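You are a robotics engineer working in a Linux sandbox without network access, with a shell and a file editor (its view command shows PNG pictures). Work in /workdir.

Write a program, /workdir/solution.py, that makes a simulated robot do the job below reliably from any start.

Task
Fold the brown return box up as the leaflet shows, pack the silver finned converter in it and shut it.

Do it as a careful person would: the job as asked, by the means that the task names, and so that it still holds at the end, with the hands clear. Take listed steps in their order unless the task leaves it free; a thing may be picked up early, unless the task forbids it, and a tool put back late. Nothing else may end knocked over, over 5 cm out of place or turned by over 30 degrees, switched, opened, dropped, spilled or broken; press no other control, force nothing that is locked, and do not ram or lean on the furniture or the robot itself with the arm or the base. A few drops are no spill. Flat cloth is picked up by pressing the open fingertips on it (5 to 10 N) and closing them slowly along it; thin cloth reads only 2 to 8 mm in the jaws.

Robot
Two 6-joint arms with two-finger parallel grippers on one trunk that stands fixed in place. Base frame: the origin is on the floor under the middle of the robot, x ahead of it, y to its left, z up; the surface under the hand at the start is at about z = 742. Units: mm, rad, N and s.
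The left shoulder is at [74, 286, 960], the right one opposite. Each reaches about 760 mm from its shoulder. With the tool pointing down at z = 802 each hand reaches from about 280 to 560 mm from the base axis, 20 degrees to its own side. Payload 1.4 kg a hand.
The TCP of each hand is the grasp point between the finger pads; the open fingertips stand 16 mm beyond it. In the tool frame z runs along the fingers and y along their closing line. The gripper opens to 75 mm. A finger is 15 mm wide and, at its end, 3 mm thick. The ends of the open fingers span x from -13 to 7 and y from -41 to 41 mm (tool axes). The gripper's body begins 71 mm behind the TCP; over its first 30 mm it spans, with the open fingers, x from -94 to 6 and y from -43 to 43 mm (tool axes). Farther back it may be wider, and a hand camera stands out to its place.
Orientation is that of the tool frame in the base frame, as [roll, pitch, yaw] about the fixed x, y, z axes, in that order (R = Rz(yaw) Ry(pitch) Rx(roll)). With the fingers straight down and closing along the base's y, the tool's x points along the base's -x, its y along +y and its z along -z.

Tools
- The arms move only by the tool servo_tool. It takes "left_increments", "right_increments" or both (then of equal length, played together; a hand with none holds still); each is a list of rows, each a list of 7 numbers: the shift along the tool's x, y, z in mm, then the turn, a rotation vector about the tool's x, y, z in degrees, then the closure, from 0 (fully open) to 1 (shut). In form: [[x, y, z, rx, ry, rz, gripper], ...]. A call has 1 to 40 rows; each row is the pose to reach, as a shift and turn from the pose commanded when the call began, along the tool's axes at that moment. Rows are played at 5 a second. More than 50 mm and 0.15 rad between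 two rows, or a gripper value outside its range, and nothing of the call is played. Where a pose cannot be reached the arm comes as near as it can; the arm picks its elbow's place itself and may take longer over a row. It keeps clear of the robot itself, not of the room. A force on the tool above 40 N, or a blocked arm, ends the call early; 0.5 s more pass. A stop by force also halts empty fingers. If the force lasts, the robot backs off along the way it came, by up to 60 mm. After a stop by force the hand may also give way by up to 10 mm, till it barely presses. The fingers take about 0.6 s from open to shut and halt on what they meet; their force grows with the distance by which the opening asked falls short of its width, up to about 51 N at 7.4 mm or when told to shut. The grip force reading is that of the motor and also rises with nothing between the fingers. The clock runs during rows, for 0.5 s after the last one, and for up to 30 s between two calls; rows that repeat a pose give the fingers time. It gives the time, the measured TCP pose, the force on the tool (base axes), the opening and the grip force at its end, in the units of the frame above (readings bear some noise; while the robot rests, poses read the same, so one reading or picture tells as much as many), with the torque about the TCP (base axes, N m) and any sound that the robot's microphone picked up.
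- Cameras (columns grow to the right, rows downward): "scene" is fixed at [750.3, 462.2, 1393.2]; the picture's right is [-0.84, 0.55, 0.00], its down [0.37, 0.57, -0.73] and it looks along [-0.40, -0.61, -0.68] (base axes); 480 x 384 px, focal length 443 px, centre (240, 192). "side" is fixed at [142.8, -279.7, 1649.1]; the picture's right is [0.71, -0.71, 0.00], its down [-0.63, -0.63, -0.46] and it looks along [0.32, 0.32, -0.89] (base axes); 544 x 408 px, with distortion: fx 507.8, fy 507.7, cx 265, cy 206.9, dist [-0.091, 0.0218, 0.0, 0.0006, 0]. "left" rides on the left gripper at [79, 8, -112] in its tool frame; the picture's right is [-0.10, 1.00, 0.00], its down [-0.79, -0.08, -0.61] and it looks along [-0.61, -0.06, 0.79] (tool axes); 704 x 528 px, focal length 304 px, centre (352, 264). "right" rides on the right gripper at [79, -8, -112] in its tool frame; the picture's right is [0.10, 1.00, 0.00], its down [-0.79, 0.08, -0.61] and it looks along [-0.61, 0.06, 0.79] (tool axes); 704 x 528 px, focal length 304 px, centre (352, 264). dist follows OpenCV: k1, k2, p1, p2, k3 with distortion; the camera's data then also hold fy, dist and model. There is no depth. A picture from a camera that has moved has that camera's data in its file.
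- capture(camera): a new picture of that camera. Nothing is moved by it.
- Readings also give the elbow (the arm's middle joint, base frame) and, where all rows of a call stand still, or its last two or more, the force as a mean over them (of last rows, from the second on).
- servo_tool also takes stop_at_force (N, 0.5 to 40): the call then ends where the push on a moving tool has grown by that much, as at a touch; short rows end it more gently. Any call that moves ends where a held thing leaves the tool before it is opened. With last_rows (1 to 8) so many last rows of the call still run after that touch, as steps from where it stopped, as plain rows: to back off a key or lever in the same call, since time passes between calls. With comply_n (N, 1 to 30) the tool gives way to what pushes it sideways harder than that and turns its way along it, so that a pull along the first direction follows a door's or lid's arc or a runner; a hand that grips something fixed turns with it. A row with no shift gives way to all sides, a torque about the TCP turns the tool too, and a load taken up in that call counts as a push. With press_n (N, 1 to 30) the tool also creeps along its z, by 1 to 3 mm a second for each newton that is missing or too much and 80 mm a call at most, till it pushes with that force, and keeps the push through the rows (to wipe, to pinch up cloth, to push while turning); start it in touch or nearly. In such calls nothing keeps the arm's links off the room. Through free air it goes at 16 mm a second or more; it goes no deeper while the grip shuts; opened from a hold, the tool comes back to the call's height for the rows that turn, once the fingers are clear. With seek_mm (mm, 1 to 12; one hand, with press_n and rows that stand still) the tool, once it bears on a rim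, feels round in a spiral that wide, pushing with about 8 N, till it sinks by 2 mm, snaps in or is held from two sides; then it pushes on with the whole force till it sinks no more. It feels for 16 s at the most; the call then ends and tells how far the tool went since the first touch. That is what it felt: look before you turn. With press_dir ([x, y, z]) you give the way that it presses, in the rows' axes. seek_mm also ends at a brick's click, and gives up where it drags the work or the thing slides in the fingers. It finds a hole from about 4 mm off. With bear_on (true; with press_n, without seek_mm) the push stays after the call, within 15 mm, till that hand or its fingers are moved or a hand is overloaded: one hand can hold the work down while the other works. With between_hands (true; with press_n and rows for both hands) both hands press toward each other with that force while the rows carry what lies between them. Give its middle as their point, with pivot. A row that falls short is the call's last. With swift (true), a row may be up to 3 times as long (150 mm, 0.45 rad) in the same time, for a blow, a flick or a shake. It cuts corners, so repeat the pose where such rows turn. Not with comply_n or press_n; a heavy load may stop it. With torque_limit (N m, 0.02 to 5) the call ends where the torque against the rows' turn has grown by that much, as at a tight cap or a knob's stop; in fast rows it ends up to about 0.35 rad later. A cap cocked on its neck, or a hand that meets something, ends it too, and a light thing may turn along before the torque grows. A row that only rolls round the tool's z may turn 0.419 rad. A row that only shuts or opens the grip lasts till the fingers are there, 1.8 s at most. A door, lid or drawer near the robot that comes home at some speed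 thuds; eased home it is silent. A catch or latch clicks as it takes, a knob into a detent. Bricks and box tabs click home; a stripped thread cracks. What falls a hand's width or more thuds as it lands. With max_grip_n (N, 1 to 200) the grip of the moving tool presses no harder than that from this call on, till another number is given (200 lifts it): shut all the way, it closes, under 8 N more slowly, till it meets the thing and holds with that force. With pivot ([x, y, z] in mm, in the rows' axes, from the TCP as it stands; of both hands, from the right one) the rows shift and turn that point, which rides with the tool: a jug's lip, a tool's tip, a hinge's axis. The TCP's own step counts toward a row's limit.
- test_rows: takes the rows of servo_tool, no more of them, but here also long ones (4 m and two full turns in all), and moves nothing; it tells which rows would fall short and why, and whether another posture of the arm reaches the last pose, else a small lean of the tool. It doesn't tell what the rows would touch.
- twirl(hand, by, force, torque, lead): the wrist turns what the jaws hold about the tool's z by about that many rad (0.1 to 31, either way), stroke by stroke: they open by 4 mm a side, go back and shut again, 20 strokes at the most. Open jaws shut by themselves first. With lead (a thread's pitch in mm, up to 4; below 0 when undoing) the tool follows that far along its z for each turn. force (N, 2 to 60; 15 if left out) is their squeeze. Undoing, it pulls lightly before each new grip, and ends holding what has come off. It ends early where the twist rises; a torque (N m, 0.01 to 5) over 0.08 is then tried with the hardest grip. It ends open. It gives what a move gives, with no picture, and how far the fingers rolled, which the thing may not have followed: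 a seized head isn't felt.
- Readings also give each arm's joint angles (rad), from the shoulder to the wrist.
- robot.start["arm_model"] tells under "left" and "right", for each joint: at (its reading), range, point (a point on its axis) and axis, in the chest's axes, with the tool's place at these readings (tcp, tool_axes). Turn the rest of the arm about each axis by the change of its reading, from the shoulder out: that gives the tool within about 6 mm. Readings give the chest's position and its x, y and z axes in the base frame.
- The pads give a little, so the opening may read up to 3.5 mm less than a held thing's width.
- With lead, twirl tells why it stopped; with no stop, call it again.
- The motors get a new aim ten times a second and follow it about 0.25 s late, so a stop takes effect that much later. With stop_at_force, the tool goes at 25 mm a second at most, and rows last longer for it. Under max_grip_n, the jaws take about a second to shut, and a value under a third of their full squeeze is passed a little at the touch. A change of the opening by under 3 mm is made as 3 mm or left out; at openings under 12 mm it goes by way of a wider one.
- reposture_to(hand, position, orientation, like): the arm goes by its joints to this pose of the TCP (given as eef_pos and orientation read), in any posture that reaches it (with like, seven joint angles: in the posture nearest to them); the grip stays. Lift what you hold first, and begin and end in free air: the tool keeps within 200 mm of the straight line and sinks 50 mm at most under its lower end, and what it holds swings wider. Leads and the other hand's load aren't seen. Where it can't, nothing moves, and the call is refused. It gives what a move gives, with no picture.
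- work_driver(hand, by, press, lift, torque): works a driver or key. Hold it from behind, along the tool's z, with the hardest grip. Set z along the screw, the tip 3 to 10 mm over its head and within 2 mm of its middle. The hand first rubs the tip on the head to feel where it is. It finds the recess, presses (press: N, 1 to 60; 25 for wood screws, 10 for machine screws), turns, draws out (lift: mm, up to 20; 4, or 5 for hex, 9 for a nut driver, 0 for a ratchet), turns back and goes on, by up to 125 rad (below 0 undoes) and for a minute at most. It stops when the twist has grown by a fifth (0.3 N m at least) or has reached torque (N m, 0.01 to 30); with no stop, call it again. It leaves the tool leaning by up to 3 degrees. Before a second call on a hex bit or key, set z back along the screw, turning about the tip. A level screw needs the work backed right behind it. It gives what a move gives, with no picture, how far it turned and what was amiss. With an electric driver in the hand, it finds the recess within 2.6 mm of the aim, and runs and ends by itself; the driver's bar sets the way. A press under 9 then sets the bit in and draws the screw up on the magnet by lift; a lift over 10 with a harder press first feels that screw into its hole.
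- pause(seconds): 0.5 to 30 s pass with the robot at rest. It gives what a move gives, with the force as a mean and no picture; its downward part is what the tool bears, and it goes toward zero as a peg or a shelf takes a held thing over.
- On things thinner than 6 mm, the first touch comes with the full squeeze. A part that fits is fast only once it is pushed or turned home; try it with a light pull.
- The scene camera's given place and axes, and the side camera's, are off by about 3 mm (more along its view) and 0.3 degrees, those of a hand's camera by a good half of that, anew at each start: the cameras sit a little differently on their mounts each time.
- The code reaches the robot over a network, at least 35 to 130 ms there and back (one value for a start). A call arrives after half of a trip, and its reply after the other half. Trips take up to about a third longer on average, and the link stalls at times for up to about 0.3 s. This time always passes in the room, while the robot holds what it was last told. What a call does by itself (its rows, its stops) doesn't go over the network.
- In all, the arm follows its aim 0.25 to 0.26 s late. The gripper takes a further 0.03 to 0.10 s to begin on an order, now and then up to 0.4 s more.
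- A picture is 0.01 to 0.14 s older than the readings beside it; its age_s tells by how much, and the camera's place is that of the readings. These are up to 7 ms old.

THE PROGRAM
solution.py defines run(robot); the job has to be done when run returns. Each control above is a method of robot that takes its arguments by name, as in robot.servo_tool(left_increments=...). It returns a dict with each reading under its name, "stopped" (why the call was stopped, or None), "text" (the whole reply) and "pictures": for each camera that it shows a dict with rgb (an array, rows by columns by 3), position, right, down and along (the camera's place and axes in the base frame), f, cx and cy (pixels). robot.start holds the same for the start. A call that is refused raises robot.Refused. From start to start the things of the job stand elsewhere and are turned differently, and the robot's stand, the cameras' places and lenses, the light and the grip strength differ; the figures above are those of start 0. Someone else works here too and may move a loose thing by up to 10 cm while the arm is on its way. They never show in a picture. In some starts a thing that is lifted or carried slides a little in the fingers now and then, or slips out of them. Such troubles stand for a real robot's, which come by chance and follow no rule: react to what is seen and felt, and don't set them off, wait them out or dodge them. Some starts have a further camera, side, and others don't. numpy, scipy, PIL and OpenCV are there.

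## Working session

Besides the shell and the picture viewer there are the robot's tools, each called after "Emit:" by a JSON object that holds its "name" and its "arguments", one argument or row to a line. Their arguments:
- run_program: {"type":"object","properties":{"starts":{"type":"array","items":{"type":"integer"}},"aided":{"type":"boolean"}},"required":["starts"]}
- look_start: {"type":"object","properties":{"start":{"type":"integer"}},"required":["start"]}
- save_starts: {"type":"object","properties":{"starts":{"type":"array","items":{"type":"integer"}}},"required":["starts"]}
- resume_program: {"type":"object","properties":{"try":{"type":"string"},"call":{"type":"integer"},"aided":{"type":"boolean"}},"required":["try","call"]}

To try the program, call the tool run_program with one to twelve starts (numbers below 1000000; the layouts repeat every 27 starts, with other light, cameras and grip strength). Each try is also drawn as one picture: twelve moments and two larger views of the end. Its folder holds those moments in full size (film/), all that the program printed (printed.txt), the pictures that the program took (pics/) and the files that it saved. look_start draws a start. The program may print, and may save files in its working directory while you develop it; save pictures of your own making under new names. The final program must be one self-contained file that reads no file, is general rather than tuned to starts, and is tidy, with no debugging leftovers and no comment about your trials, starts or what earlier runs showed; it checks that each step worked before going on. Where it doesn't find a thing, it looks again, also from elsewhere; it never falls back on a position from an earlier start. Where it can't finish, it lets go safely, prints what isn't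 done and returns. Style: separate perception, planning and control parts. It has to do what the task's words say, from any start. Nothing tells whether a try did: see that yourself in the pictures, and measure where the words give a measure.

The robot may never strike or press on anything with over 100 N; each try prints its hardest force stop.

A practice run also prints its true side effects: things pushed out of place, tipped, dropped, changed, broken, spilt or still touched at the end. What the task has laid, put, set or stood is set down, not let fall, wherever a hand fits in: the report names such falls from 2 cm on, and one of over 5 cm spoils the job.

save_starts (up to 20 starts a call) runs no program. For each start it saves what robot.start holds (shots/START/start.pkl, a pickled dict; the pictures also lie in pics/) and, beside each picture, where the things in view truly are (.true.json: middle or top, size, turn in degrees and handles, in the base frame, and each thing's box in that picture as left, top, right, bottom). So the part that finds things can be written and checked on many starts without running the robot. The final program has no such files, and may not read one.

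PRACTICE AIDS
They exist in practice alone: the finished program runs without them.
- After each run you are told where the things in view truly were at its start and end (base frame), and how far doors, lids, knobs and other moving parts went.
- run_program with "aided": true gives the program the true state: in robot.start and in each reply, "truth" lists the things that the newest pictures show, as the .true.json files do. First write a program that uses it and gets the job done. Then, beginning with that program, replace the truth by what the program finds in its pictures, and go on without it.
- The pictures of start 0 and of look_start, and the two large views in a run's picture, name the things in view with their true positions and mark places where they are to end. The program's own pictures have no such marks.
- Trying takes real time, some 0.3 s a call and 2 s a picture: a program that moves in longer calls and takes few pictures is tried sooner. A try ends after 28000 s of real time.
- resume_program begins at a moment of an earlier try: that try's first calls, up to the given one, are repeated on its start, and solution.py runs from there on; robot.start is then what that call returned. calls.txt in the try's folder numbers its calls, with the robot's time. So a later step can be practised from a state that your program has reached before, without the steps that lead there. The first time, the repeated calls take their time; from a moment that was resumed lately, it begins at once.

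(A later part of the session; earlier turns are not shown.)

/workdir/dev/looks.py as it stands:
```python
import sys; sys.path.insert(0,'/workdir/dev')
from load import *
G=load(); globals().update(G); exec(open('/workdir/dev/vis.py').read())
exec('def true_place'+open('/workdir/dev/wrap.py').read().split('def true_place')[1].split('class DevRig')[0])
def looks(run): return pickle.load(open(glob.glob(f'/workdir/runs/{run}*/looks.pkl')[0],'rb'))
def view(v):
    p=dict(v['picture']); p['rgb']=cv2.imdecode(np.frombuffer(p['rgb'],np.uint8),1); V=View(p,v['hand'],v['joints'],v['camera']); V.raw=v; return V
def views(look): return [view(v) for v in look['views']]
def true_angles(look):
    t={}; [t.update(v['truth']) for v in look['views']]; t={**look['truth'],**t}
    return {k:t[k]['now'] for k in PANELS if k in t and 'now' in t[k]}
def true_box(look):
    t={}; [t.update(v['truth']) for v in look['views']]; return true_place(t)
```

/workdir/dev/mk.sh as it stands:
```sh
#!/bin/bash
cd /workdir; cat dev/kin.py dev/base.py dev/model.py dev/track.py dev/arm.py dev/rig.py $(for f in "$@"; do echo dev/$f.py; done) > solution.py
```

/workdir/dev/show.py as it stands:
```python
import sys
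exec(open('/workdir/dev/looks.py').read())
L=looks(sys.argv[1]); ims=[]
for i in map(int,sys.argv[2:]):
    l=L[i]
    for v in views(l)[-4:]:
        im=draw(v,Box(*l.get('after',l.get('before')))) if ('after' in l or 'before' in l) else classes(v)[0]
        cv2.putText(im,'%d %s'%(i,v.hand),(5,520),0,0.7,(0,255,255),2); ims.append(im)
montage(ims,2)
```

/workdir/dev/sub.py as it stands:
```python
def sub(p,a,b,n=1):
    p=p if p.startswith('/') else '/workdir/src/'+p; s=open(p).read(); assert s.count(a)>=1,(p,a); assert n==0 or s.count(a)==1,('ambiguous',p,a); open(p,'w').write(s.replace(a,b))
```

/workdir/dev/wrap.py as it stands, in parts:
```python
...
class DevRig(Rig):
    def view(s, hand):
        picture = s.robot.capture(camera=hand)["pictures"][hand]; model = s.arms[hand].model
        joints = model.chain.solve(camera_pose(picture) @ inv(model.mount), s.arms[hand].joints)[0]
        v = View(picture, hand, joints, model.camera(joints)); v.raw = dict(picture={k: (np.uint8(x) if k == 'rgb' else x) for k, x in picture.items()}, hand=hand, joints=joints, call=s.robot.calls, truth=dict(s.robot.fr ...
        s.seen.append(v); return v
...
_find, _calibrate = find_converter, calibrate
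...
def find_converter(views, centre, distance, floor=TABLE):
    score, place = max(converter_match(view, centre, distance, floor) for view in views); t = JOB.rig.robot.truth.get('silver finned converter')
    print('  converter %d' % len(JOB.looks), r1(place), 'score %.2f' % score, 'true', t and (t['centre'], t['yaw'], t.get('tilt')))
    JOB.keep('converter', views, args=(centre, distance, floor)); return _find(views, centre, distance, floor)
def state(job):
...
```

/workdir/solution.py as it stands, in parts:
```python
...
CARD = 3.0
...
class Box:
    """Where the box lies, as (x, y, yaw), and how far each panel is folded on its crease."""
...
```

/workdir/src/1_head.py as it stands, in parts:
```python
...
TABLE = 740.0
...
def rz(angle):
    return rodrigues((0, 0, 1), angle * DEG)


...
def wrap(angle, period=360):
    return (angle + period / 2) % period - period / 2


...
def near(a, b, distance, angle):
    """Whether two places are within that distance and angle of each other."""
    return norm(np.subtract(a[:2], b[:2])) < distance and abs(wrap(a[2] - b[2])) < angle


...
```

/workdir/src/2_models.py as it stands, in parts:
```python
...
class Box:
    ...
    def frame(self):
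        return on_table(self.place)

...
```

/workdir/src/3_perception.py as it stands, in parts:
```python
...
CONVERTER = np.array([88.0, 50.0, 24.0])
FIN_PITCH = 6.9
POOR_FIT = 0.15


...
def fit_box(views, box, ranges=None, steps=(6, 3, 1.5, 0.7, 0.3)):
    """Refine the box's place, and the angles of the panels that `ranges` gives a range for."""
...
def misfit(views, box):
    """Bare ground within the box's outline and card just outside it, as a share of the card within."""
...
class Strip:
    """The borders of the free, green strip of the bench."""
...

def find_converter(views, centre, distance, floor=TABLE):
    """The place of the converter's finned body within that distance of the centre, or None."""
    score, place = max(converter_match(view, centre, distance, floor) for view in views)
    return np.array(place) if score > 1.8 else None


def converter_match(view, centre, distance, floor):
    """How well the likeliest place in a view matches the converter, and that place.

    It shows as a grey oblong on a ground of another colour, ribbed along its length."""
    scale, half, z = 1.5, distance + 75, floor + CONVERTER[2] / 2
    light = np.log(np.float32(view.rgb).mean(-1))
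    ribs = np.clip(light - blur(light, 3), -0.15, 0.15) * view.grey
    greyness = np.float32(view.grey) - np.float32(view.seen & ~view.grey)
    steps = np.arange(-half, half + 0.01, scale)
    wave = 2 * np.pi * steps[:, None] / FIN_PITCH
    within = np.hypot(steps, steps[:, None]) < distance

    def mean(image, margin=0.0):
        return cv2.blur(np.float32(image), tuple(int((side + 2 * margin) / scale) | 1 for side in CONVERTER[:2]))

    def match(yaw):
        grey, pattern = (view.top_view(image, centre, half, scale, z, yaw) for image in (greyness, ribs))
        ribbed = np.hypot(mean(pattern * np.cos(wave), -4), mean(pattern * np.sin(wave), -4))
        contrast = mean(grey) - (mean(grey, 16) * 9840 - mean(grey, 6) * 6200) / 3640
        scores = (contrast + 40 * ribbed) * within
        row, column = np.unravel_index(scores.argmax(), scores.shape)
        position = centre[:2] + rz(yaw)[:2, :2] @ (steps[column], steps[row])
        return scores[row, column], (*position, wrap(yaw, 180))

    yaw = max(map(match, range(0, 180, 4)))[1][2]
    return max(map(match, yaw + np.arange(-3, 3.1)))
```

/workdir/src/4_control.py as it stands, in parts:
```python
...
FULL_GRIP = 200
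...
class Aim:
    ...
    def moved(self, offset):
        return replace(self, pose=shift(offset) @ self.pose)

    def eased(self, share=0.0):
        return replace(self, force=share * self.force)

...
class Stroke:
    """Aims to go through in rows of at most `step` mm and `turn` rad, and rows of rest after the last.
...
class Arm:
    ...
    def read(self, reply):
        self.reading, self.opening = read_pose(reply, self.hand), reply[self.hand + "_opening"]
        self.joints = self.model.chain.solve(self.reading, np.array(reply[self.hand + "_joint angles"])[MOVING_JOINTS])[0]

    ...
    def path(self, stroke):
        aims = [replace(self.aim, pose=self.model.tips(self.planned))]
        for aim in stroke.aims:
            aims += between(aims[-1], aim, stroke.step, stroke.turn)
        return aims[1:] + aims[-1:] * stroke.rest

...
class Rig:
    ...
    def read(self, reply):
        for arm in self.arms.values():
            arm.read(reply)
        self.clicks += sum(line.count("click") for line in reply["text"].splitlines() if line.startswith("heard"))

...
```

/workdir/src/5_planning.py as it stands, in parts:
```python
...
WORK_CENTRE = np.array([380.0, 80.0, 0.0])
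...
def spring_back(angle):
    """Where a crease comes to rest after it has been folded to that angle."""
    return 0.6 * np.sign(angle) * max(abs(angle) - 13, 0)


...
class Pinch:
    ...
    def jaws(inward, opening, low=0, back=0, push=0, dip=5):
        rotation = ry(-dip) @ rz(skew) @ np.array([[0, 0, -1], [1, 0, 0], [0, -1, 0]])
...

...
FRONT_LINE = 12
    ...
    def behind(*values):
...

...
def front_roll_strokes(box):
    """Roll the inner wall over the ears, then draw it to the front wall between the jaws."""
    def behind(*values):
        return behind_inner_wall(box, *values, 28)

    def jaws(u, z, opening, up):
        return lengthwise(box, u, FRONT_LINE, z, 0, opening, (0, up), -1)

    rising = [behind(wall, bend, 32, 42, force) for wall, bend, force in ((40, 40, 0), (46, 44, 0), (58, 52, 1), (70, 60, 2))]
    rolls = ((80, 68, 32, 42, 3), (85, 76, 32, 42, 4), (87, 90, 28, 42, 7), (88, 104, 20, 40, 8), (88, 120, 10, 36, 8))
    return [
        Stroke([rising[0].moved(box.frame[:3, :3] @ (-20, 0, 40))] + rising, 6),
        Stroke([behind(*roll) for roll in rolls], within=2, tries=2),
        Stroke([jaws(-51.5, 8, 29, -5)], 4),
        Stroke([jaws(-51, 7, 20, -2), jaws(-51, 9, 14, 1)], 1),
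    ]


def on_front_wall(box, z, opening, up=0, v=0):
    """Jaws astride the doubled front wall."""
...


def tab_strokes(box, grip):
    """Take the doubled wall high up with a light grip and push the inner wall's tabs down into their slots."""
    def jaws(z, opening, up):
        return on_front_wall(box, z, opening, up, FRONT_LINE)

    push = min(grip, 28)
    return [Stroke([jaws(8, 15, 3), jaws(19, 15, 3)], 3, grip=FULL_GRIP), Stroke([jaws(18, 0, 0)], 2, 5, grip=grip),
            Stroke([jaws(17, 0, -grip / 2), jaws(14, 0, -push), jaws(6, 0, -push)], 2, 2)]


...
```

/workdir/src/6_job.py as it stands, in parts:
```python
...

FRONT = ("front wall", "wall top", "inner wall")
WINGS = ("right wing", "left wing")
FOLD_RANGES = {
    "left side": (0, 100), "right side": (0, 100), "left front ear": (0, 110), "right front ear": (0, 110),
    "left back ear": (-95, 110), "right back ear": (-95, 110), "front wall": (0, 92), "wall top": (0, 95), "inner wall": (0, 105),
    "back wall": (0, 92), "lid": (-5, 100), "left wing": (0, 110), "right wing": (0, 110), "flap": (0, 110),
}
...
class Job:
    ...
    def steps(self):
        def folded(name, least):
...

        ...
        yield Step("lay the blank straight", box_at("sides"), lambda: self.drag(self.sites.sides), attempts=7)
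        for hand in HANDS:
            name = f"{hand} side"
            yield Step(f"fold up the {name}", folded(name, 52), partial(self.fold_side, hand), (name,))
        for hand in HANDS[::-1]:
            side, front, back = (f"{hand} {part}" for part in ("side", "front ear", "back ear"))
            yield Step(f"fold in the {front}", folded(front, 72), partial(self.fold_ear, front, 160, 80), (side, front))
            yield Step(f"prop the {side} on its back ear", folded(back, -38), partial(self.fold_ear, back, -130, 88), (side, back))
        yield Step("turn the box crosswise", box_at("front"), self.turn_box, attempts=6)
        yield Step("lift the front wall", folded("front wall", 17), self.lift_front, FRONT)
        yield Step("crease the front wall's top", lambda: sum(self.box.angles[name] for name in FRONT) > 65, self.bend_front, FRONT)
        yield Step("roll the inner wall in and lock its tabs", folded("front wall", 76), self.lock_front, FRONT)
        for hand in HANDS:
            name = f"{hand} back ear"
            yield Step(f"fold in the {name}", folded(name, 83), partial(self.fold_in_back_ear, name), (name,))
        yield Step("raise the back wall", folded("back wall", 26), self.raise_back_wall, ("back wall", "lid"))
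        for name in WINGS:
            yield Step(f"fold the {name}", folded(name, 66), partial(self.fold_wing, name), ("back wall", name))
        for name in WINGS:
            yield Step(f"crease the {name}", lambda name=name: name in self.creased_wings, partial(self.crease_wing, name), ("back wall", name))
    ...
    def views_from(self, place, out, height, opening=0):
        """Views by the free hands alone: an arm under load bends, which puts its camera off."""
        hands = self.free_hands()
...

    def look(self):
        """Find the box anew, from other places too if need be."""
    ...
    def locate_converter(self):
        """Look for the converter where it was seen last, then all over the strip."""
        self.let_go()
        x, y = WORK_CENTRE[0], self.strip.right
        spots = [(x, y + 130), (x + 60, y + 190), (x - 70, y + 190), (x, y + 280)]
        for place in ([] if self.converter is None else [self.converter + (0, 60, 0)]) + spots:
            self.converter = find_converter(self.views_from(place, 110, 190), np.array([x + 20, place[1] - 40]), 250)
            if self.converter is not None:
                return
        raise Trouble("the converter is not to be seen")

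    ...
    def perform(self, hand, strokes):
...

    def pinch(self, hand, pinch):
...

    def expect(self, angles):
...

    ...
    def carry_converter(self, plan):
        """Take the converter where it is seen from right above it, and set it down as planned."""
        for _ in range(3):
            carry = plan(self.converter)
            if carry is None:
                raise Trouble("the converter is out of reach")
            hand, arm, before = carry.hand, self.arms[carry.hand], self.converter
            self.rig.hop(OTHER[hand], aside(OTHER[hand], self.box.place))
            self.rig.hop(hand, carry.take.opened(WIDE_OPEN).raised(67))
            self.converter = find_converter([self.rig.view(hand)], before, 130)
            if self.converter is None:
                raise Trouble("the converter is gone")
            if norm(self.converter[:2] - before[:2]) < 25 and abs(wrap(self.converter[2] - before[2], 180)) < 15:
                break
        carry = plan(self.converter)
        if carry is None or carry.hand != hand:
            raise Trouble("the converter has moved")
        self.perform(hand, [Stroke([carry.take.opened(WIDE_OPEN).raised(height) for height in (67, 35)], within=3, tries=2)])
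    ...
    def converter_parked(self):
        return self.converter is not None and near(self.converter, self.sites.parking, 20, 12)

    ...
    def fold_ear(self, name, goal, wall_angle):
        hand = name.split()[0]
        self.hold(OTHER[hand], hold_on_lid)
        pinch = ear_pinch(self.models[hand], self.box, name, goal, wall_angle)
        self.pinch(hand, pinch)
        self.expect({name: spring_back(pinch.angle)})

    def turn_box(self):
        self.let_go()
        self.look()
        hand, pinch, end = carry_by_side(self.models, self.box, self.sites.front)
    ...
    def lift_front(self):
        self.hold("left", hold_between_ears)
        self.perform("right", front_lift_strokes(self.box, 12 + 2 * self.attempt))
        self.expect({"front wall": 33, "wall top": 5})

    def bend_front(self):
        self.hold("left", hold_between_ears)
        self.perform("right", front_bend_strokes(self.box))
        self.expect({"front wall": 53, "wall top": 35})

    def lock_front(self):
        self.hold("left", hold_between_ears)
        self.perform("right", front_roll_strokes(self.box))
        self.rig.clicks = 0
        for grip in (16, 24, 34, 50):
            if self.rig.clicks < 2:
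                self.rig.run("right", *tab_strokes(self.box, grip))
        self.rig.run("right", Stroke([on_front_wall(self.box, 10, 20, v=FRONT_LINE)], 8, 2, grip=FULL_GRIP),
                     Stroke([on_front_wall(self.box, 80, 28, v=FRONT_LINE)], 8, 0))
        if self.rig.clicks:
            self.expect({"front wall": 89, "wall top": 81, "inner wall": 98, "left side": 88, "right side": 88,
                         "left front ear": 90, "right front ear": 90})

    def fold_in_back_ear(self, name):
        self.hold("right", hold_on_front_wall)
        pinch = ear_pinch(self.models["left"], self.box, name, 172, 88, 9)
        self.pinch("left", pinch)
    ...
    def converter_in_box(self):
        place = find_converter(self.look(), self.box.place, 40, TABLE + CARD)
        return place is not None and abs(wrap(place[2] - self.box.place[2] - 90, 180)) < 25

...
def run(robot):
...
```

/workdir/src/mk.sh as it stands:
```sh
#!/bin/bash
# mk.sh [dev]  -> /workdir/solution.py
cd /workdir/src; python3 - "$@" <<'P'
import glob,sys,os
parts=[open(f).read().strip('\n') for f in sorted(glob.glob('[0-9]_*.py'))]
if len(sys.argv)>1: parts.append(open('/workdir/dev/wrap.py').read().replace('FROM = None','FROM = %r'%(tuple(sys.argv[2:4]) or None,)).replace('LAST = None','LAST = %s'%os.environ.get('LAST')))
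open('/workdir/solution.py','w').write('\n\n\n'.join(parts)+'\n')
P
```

```bash
cd /workdir; cat > /tmp/e.py <<'E'
import sys; sys.path.insert(0,'/workdir/dev')
from sub import sub
sub('3_perception.py','''def find_converter(views, centre, distance, floor=TABLE):
    """The place of the converter's finned body within that distance of the centre, or None."""
    score, place = max(converter_match(view, centre, distance, floor) for view in views)
''','''def find_converter(views, strip, centre, distance, floor=TABLE):
    """The place of the converter's finned body on the strip, within that distance of the centre, or None."""
    score, place = max(converter_match(view, strip, centre, distance, floor) for view in views)
''')
sub('3_perception.py','def converter_match(view, centre, distance, floor):','def converter_match(view, strip, centre, distance, floor):')
sub('3_perception.py','''    within = np.hypot(steps, steps[:, None]) < distance

''','''    grid = np.stack(np.meshgrid(steps, steps), -1)

''')
sub('3_perception.py','''        scores = (contrast + 40 * ribbed) * within
        row, column = np.unravel_index(scores.argmax(), scores.shape)
        position = centre[:2] + rz(yaw)[:2, :2] @ (steps[column], steps[row])
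        return scores[row, column], (*position, wrap(yaw, 180))
''','''        x, y = (centre[:2] + grid @ rz(yaw)[:2, :2].T).transpose(2, 0, 1)
        scores = (contrast + 40 * ribbed) * (within & (x < strip.back - 25) & (y > strip.right - 40))
        best = np.unravel_index(scores.argmax(), scores.shape)
        return scores[best], (x[best], y[best], wrap(yaw, 180))
''')
sub('3_perception.py','''    grid = np.stack(np.meshgrid(steps, steps), -1)
''','''    grid = np.stack(np.meshgrid(steps, steps), -1)
    within = norm(grid, axis=-1) < distance
''')
sub('6_job.py','''        x, y = WORK_CENTRE[0], self.strip.right
        spots = [(x, y + 130), (x + 60, y + 190), (x - 70, y + 190), (x, y + 280)]
        for place in ([] if self.converter is None else [self.converter + (0, 60, 0)]) + spots:
            self.converter = find_converter(self.views_from(place, 110, 190), np.array([x + 20, place[1] - 40]), 250)
''','''        spots = [(self.strip.front + x, self.strip.right + y) for x, y in ((130, 110), (250, 130), (60, 190), (250, 280), (130, 300))]
        for x, y in ([] if self.converter is None else [self.converter[:2] + (0, 60)]) + spots:
            self.converter = find_converter(self.views_from((x, y), 110, 190), self.strip, np.array([x + 40, y - 30]), 250)
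''')
sub('6_job.py','find_converter([self.rig.view(hand)], before, 130)','find_converter([self.rig.view(hand)], self.strip, before, 130)')
sub('6_job.py','find_converter(self.look(), self.box.place, 40, TABLE + CARD)','find_converter(self.look(), self.strip, self.box.place, 40, TABLE + CARD)')
sub('6_job.py','near(self.converter, self.sites.parking, 20, 12)','near(self.converter, self.sites.parking, 28, 14)')
sub('/workdir/dev/wrap.py','''def find_converter(views, centre, distance, floor=TABLE):
    score, place = max(converter_match(view, centre, distance, floor) for view in views)''','''def find_converter(views, strip, centre, distance, floor=TABLE):
    score, place = max(converter_match(view, strip, centre, distance, floor) for view in views)''')
sub('/workdir/dev/wrap.py','''args=(centre, distance, floor)); return _find(views, centre, distance, floor)''','''args=(centre, distance, floor), strip=vars(strip)); JOB.rig.seen.clear(); return np.array(place) if score > CONVERTER_SCORE else None''')
sub('3_perception.py','score > 1.8 else','score > CONVERTER_SCORE else')
sub('3_perception.py','FIN_PITCH = 6.9\n','FIN_PITCH = 6.9\nCONVERTER_SCORE = 1.8\n')
# front lock
sub('5_planning.py','''    rolls = ((80, 68, 32, 42, 3), (85, 76, 32, 42, 4), (87, 90, 28, 42, 7), (88, 104, 20, 40, 8), (88, 120, 10, 36, 8))
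    return [
        Stroke([rising[0].moved(box.frame[:3, :3] @ (-20, 0, 40))] + rising, 6),
''','''    rolls = ((80, 68, 32, 42, 3), (85, 76, 32, 42, 4), (87, 90, 28, 42, 7), (88, 104, 20, 40, 8), (88, 120, 10, 36, 8))
    if box.angles["wall top"] + box.angles["inner wall"] > 80:
        rolls = rolls[2:]
        rising = [behind(*rolls[0]).eased().moved(box.frame[:3, :3] @ (u, 0, z)) for u, z in ((-45, 10), (0, 4))]
    return [
        Stroke([rising[0].moved(box.frame[:3, :3] @ (-20, 0, 40))] + rising, 6),
''')
sub('5_planning.py','''    """Take the doubled wall high up with a light grip and push the inner wall's tabs down into their slots."""''',
'''    """Take the doubled wall lightly and slide down it: the finger inside drags the tabs into their slots."""''')
sub('5_planning.py','''    push = min(grip, 28)
    return [Stroke([jaws(8, 15, 3), jaws(19, 15, 3)], 3, grip=FULL_GRIP), Stroke([jaws(18, 0, 0)], 2, 5, grip=grip),
            Stroke([jaws(17, 0, -grip / 2), jaws(14, 0, -push), jaws(6, 0, -push)], 2, 2)]
''','''    return [Stroke([jaws(8, 15, 3), jaws(20, 15, 4)], 3, grip=FULL_GRIP), Stroke([jaws(18, 0, 0)], 2, 5, grip=grip),
            Stroke([jaws(18 - k, 0, -2.1 * k) for k in range(1, 14)], rest=2), Stroke([jaws(5, 0, -push) for push in (18, 9, 0)])]
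''')
sub('6_job.py','''        self.perform("right", front_roll_strokes(self.box))
        self.rig.clicks = 0
        for grip in (16, 24, 34, 50):
            if self.rig.clicks < 2:
                self.rig.run("right", *tab_strokes(self.box, grip))
        self.rig.run("right", Stroke([on_front_wall(self.box, 10, 20, v=FRONT_LINE)], 8, 2, grip=FULL_GRIP),
                     Stroke([on_front_wall(self.box, 80, 28, v=FRONT_LINE)], 8, 0))
        if self.rig.clicks:
            self.expect({"front wall": 89, "wall top": 81, "inner wall": 98, "left side": 88, "right side": 88,
                         "left front ear": 90, "right front ear": 90})
''','''        self.rig.clicks = 0
        try:
            self.perform("right", front_roll_strokes(self.box))
            self.expect({"front wall": 53, "wall top": 42, "inner wall": 66})
            for grip in (15, 20, 12):
                if not self.rig.clicks:
                    self.rig.run("right", *tab_strokes(self.box, grip))
        finally:
            if self.rig.clicks:
                self.expect(LOCKED)
        self.rig.run("right", Stroke([on_front_wall(self.box, 10, 20, v=FRONT_LINE)], 8, 2, grip=FULL_GRIP),
                     Stroke([on_front_wall(self.box, 80, 28, v=FRONT_LINE)], 8, 0))
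''')
sub('6_job.py','''FRONT = ("front wall", "wall top", "inner wall")
''','''FRONT = ("front wall", "wall top", "inner wall")
PROPPED = ("left side", "right side", "left back ear", "right back ear")
LOCKED = {"front wall": 89, "wall top": 81, "inner wall": 98, "left side": 88, "right side": 88, "left front ear": 90, "right front ear": 90}
''')
sub('6_job.py','self.turn_box, attempts=6)','self.turn_box, PROPPED, 6)')
sub('6_job.py','self.lift_front, FRONT)','self.lift_front, FRONT + PROPPED)')
sub('6_job.py','self.bend_front, FRONT)','self.bend_front, FRONT + PROPPED)')
sub('6_job.py','self.lock_front, FRONT)','self.lock_front, FRONT + PROPPED)')
sub('6_job.py','''        self.expect({name: spring_back(pinch.angle)})

    def turn_box''','''        self.expect({name: spring_back(pinch.angle)})
        if goal < 0:
            self.expect({f"{hand} side": 80})

    def turn_box''')
sub('6_job.py','{"front wall": 33, "wall top": 5}','{"front wall": 36, "wall top": 2}')
sub('6_job.py','{"front wall": 53, "wall top": 35}','{"front wall": 53, "wall top": 33, "inner wall": 8}')
E
python3 /tmp/e.py; cat > /tmp/a.py <<'E'
exec(open('/workdir/dev/looks.py').read()); import time
np.set_printoptions(precision=1,suppress=True)
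L=looks('067_start4')
for i in range(23,32):
    l=L[i]; vs=views(l); b=Box(*l['before']).folded({'left side':80,'right side':80})
    if i==29: b=b.folded({"front wall": 36, "wall top": 2})
    if i==30: b=b.folded({"front wall": 53, "wall top": 33, "inner wall": 8})
    if i==31: b=b.folded({"front wall": 53, "wall top": 42, "inner wall": 66})
    W=PROPPED+(FRONT if i>26 else ()); ta=true_angles(l); t0=time.time(); f=fit_box(vs,b,{n:FOLD_RANGES[n] for n in W})
    print(i,f.place-true_box(l),'%.2f'%misfit(vs,f),' '.join('%.0f/%s'%(f.angles[n],ta.get(n)) for n in W),'%.1fs'%(time.time()-t0))
l=L[2]; print([converter_match(v,Strip(150,600,-100,335),*l['args']) for v in views(l)])
E
python3 /tmp/a.py; python3 dev/fake2.py 6 12 26
```

```text
23 [ 7.4 -4.2 -0.4] 0.01 78/75.7 78/77.1 -55/-53.3 -70/-66.8 0.6s
24 [ 4.9 -3.4 -0.6] 0.01 75/74.8 79/76.6 -44/-43.2 -69/-66.2 0.7s
25 [ 4.8 -4.1 -0.6] 0.01 74/74.8 80/76.6 -44/-43.2 -65/-66.2 0.6s
26 [ 4.9 -5.6 -0.6] 0.01 74/74.5 78/75.9 -41/-40.1 -71/-65.8 0.7s
27 [ 5.9 -2.8 -0.9] 0.00 73/74.5 79/75.9 -39/-40.1 -65/-65.8 0/1.2 0/0.1 0/0.0 0.5s
28 [ 6.  -4.1 -1. ] 0.01 80/80.5 84/83.4 -39/-38.3 -65/-67.6 0/1.1 3/0.1 0/0.0 0.5s
29 [ 6.2 -4.3 -0.4] 0.01 80/80.6 81/83.5 -39/-38.7 -68/-69.2 36/37.6 4/1.1 0/1.1 0.4s
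30 [ 6.  -5.6 -0.4] 0.01 80/80.8 82/83.5 -39/-39.9 -66/-69.1 53/52.6 33/31.4 8/10.9 0.5s
31 [ 6.7 -4.  -0.5] 0.00 71/74.0 80/77.0 -40/-41.5 -69/-68.2 51/52.8 42/41.9 66/65.6 1.2s
[(np.float32(1.795752), (np.float64(470.1462944425932), np.float64(-22.822173923000626), np.float64(-38.0))), (np.float32(2.5885112), (np.float64(471.32627372723266), np.float64(-30.45575295758293), np.float64(-40.0)))]
start 6 [300, -100]
   !! fold the left wing {'box': (10, 'lhop', [148, 114, 107])}
   !! pack the converter {'scenery': (9, 'rrun', [-99, -212, 4])}
start 12 [150, -100]
   !! fold the left wing {'box': (10, 'lhop', [148, 114, 107])}
start 26 [150, -50]
```

```bash
cd /workdir; src/mk.sh dev; (while true; do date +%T; free -m | sed -n 2p; uptime; sleep 120; done > /tmp/mon.txt 2>&1 &) ; echo
```

```text
(no output)
```

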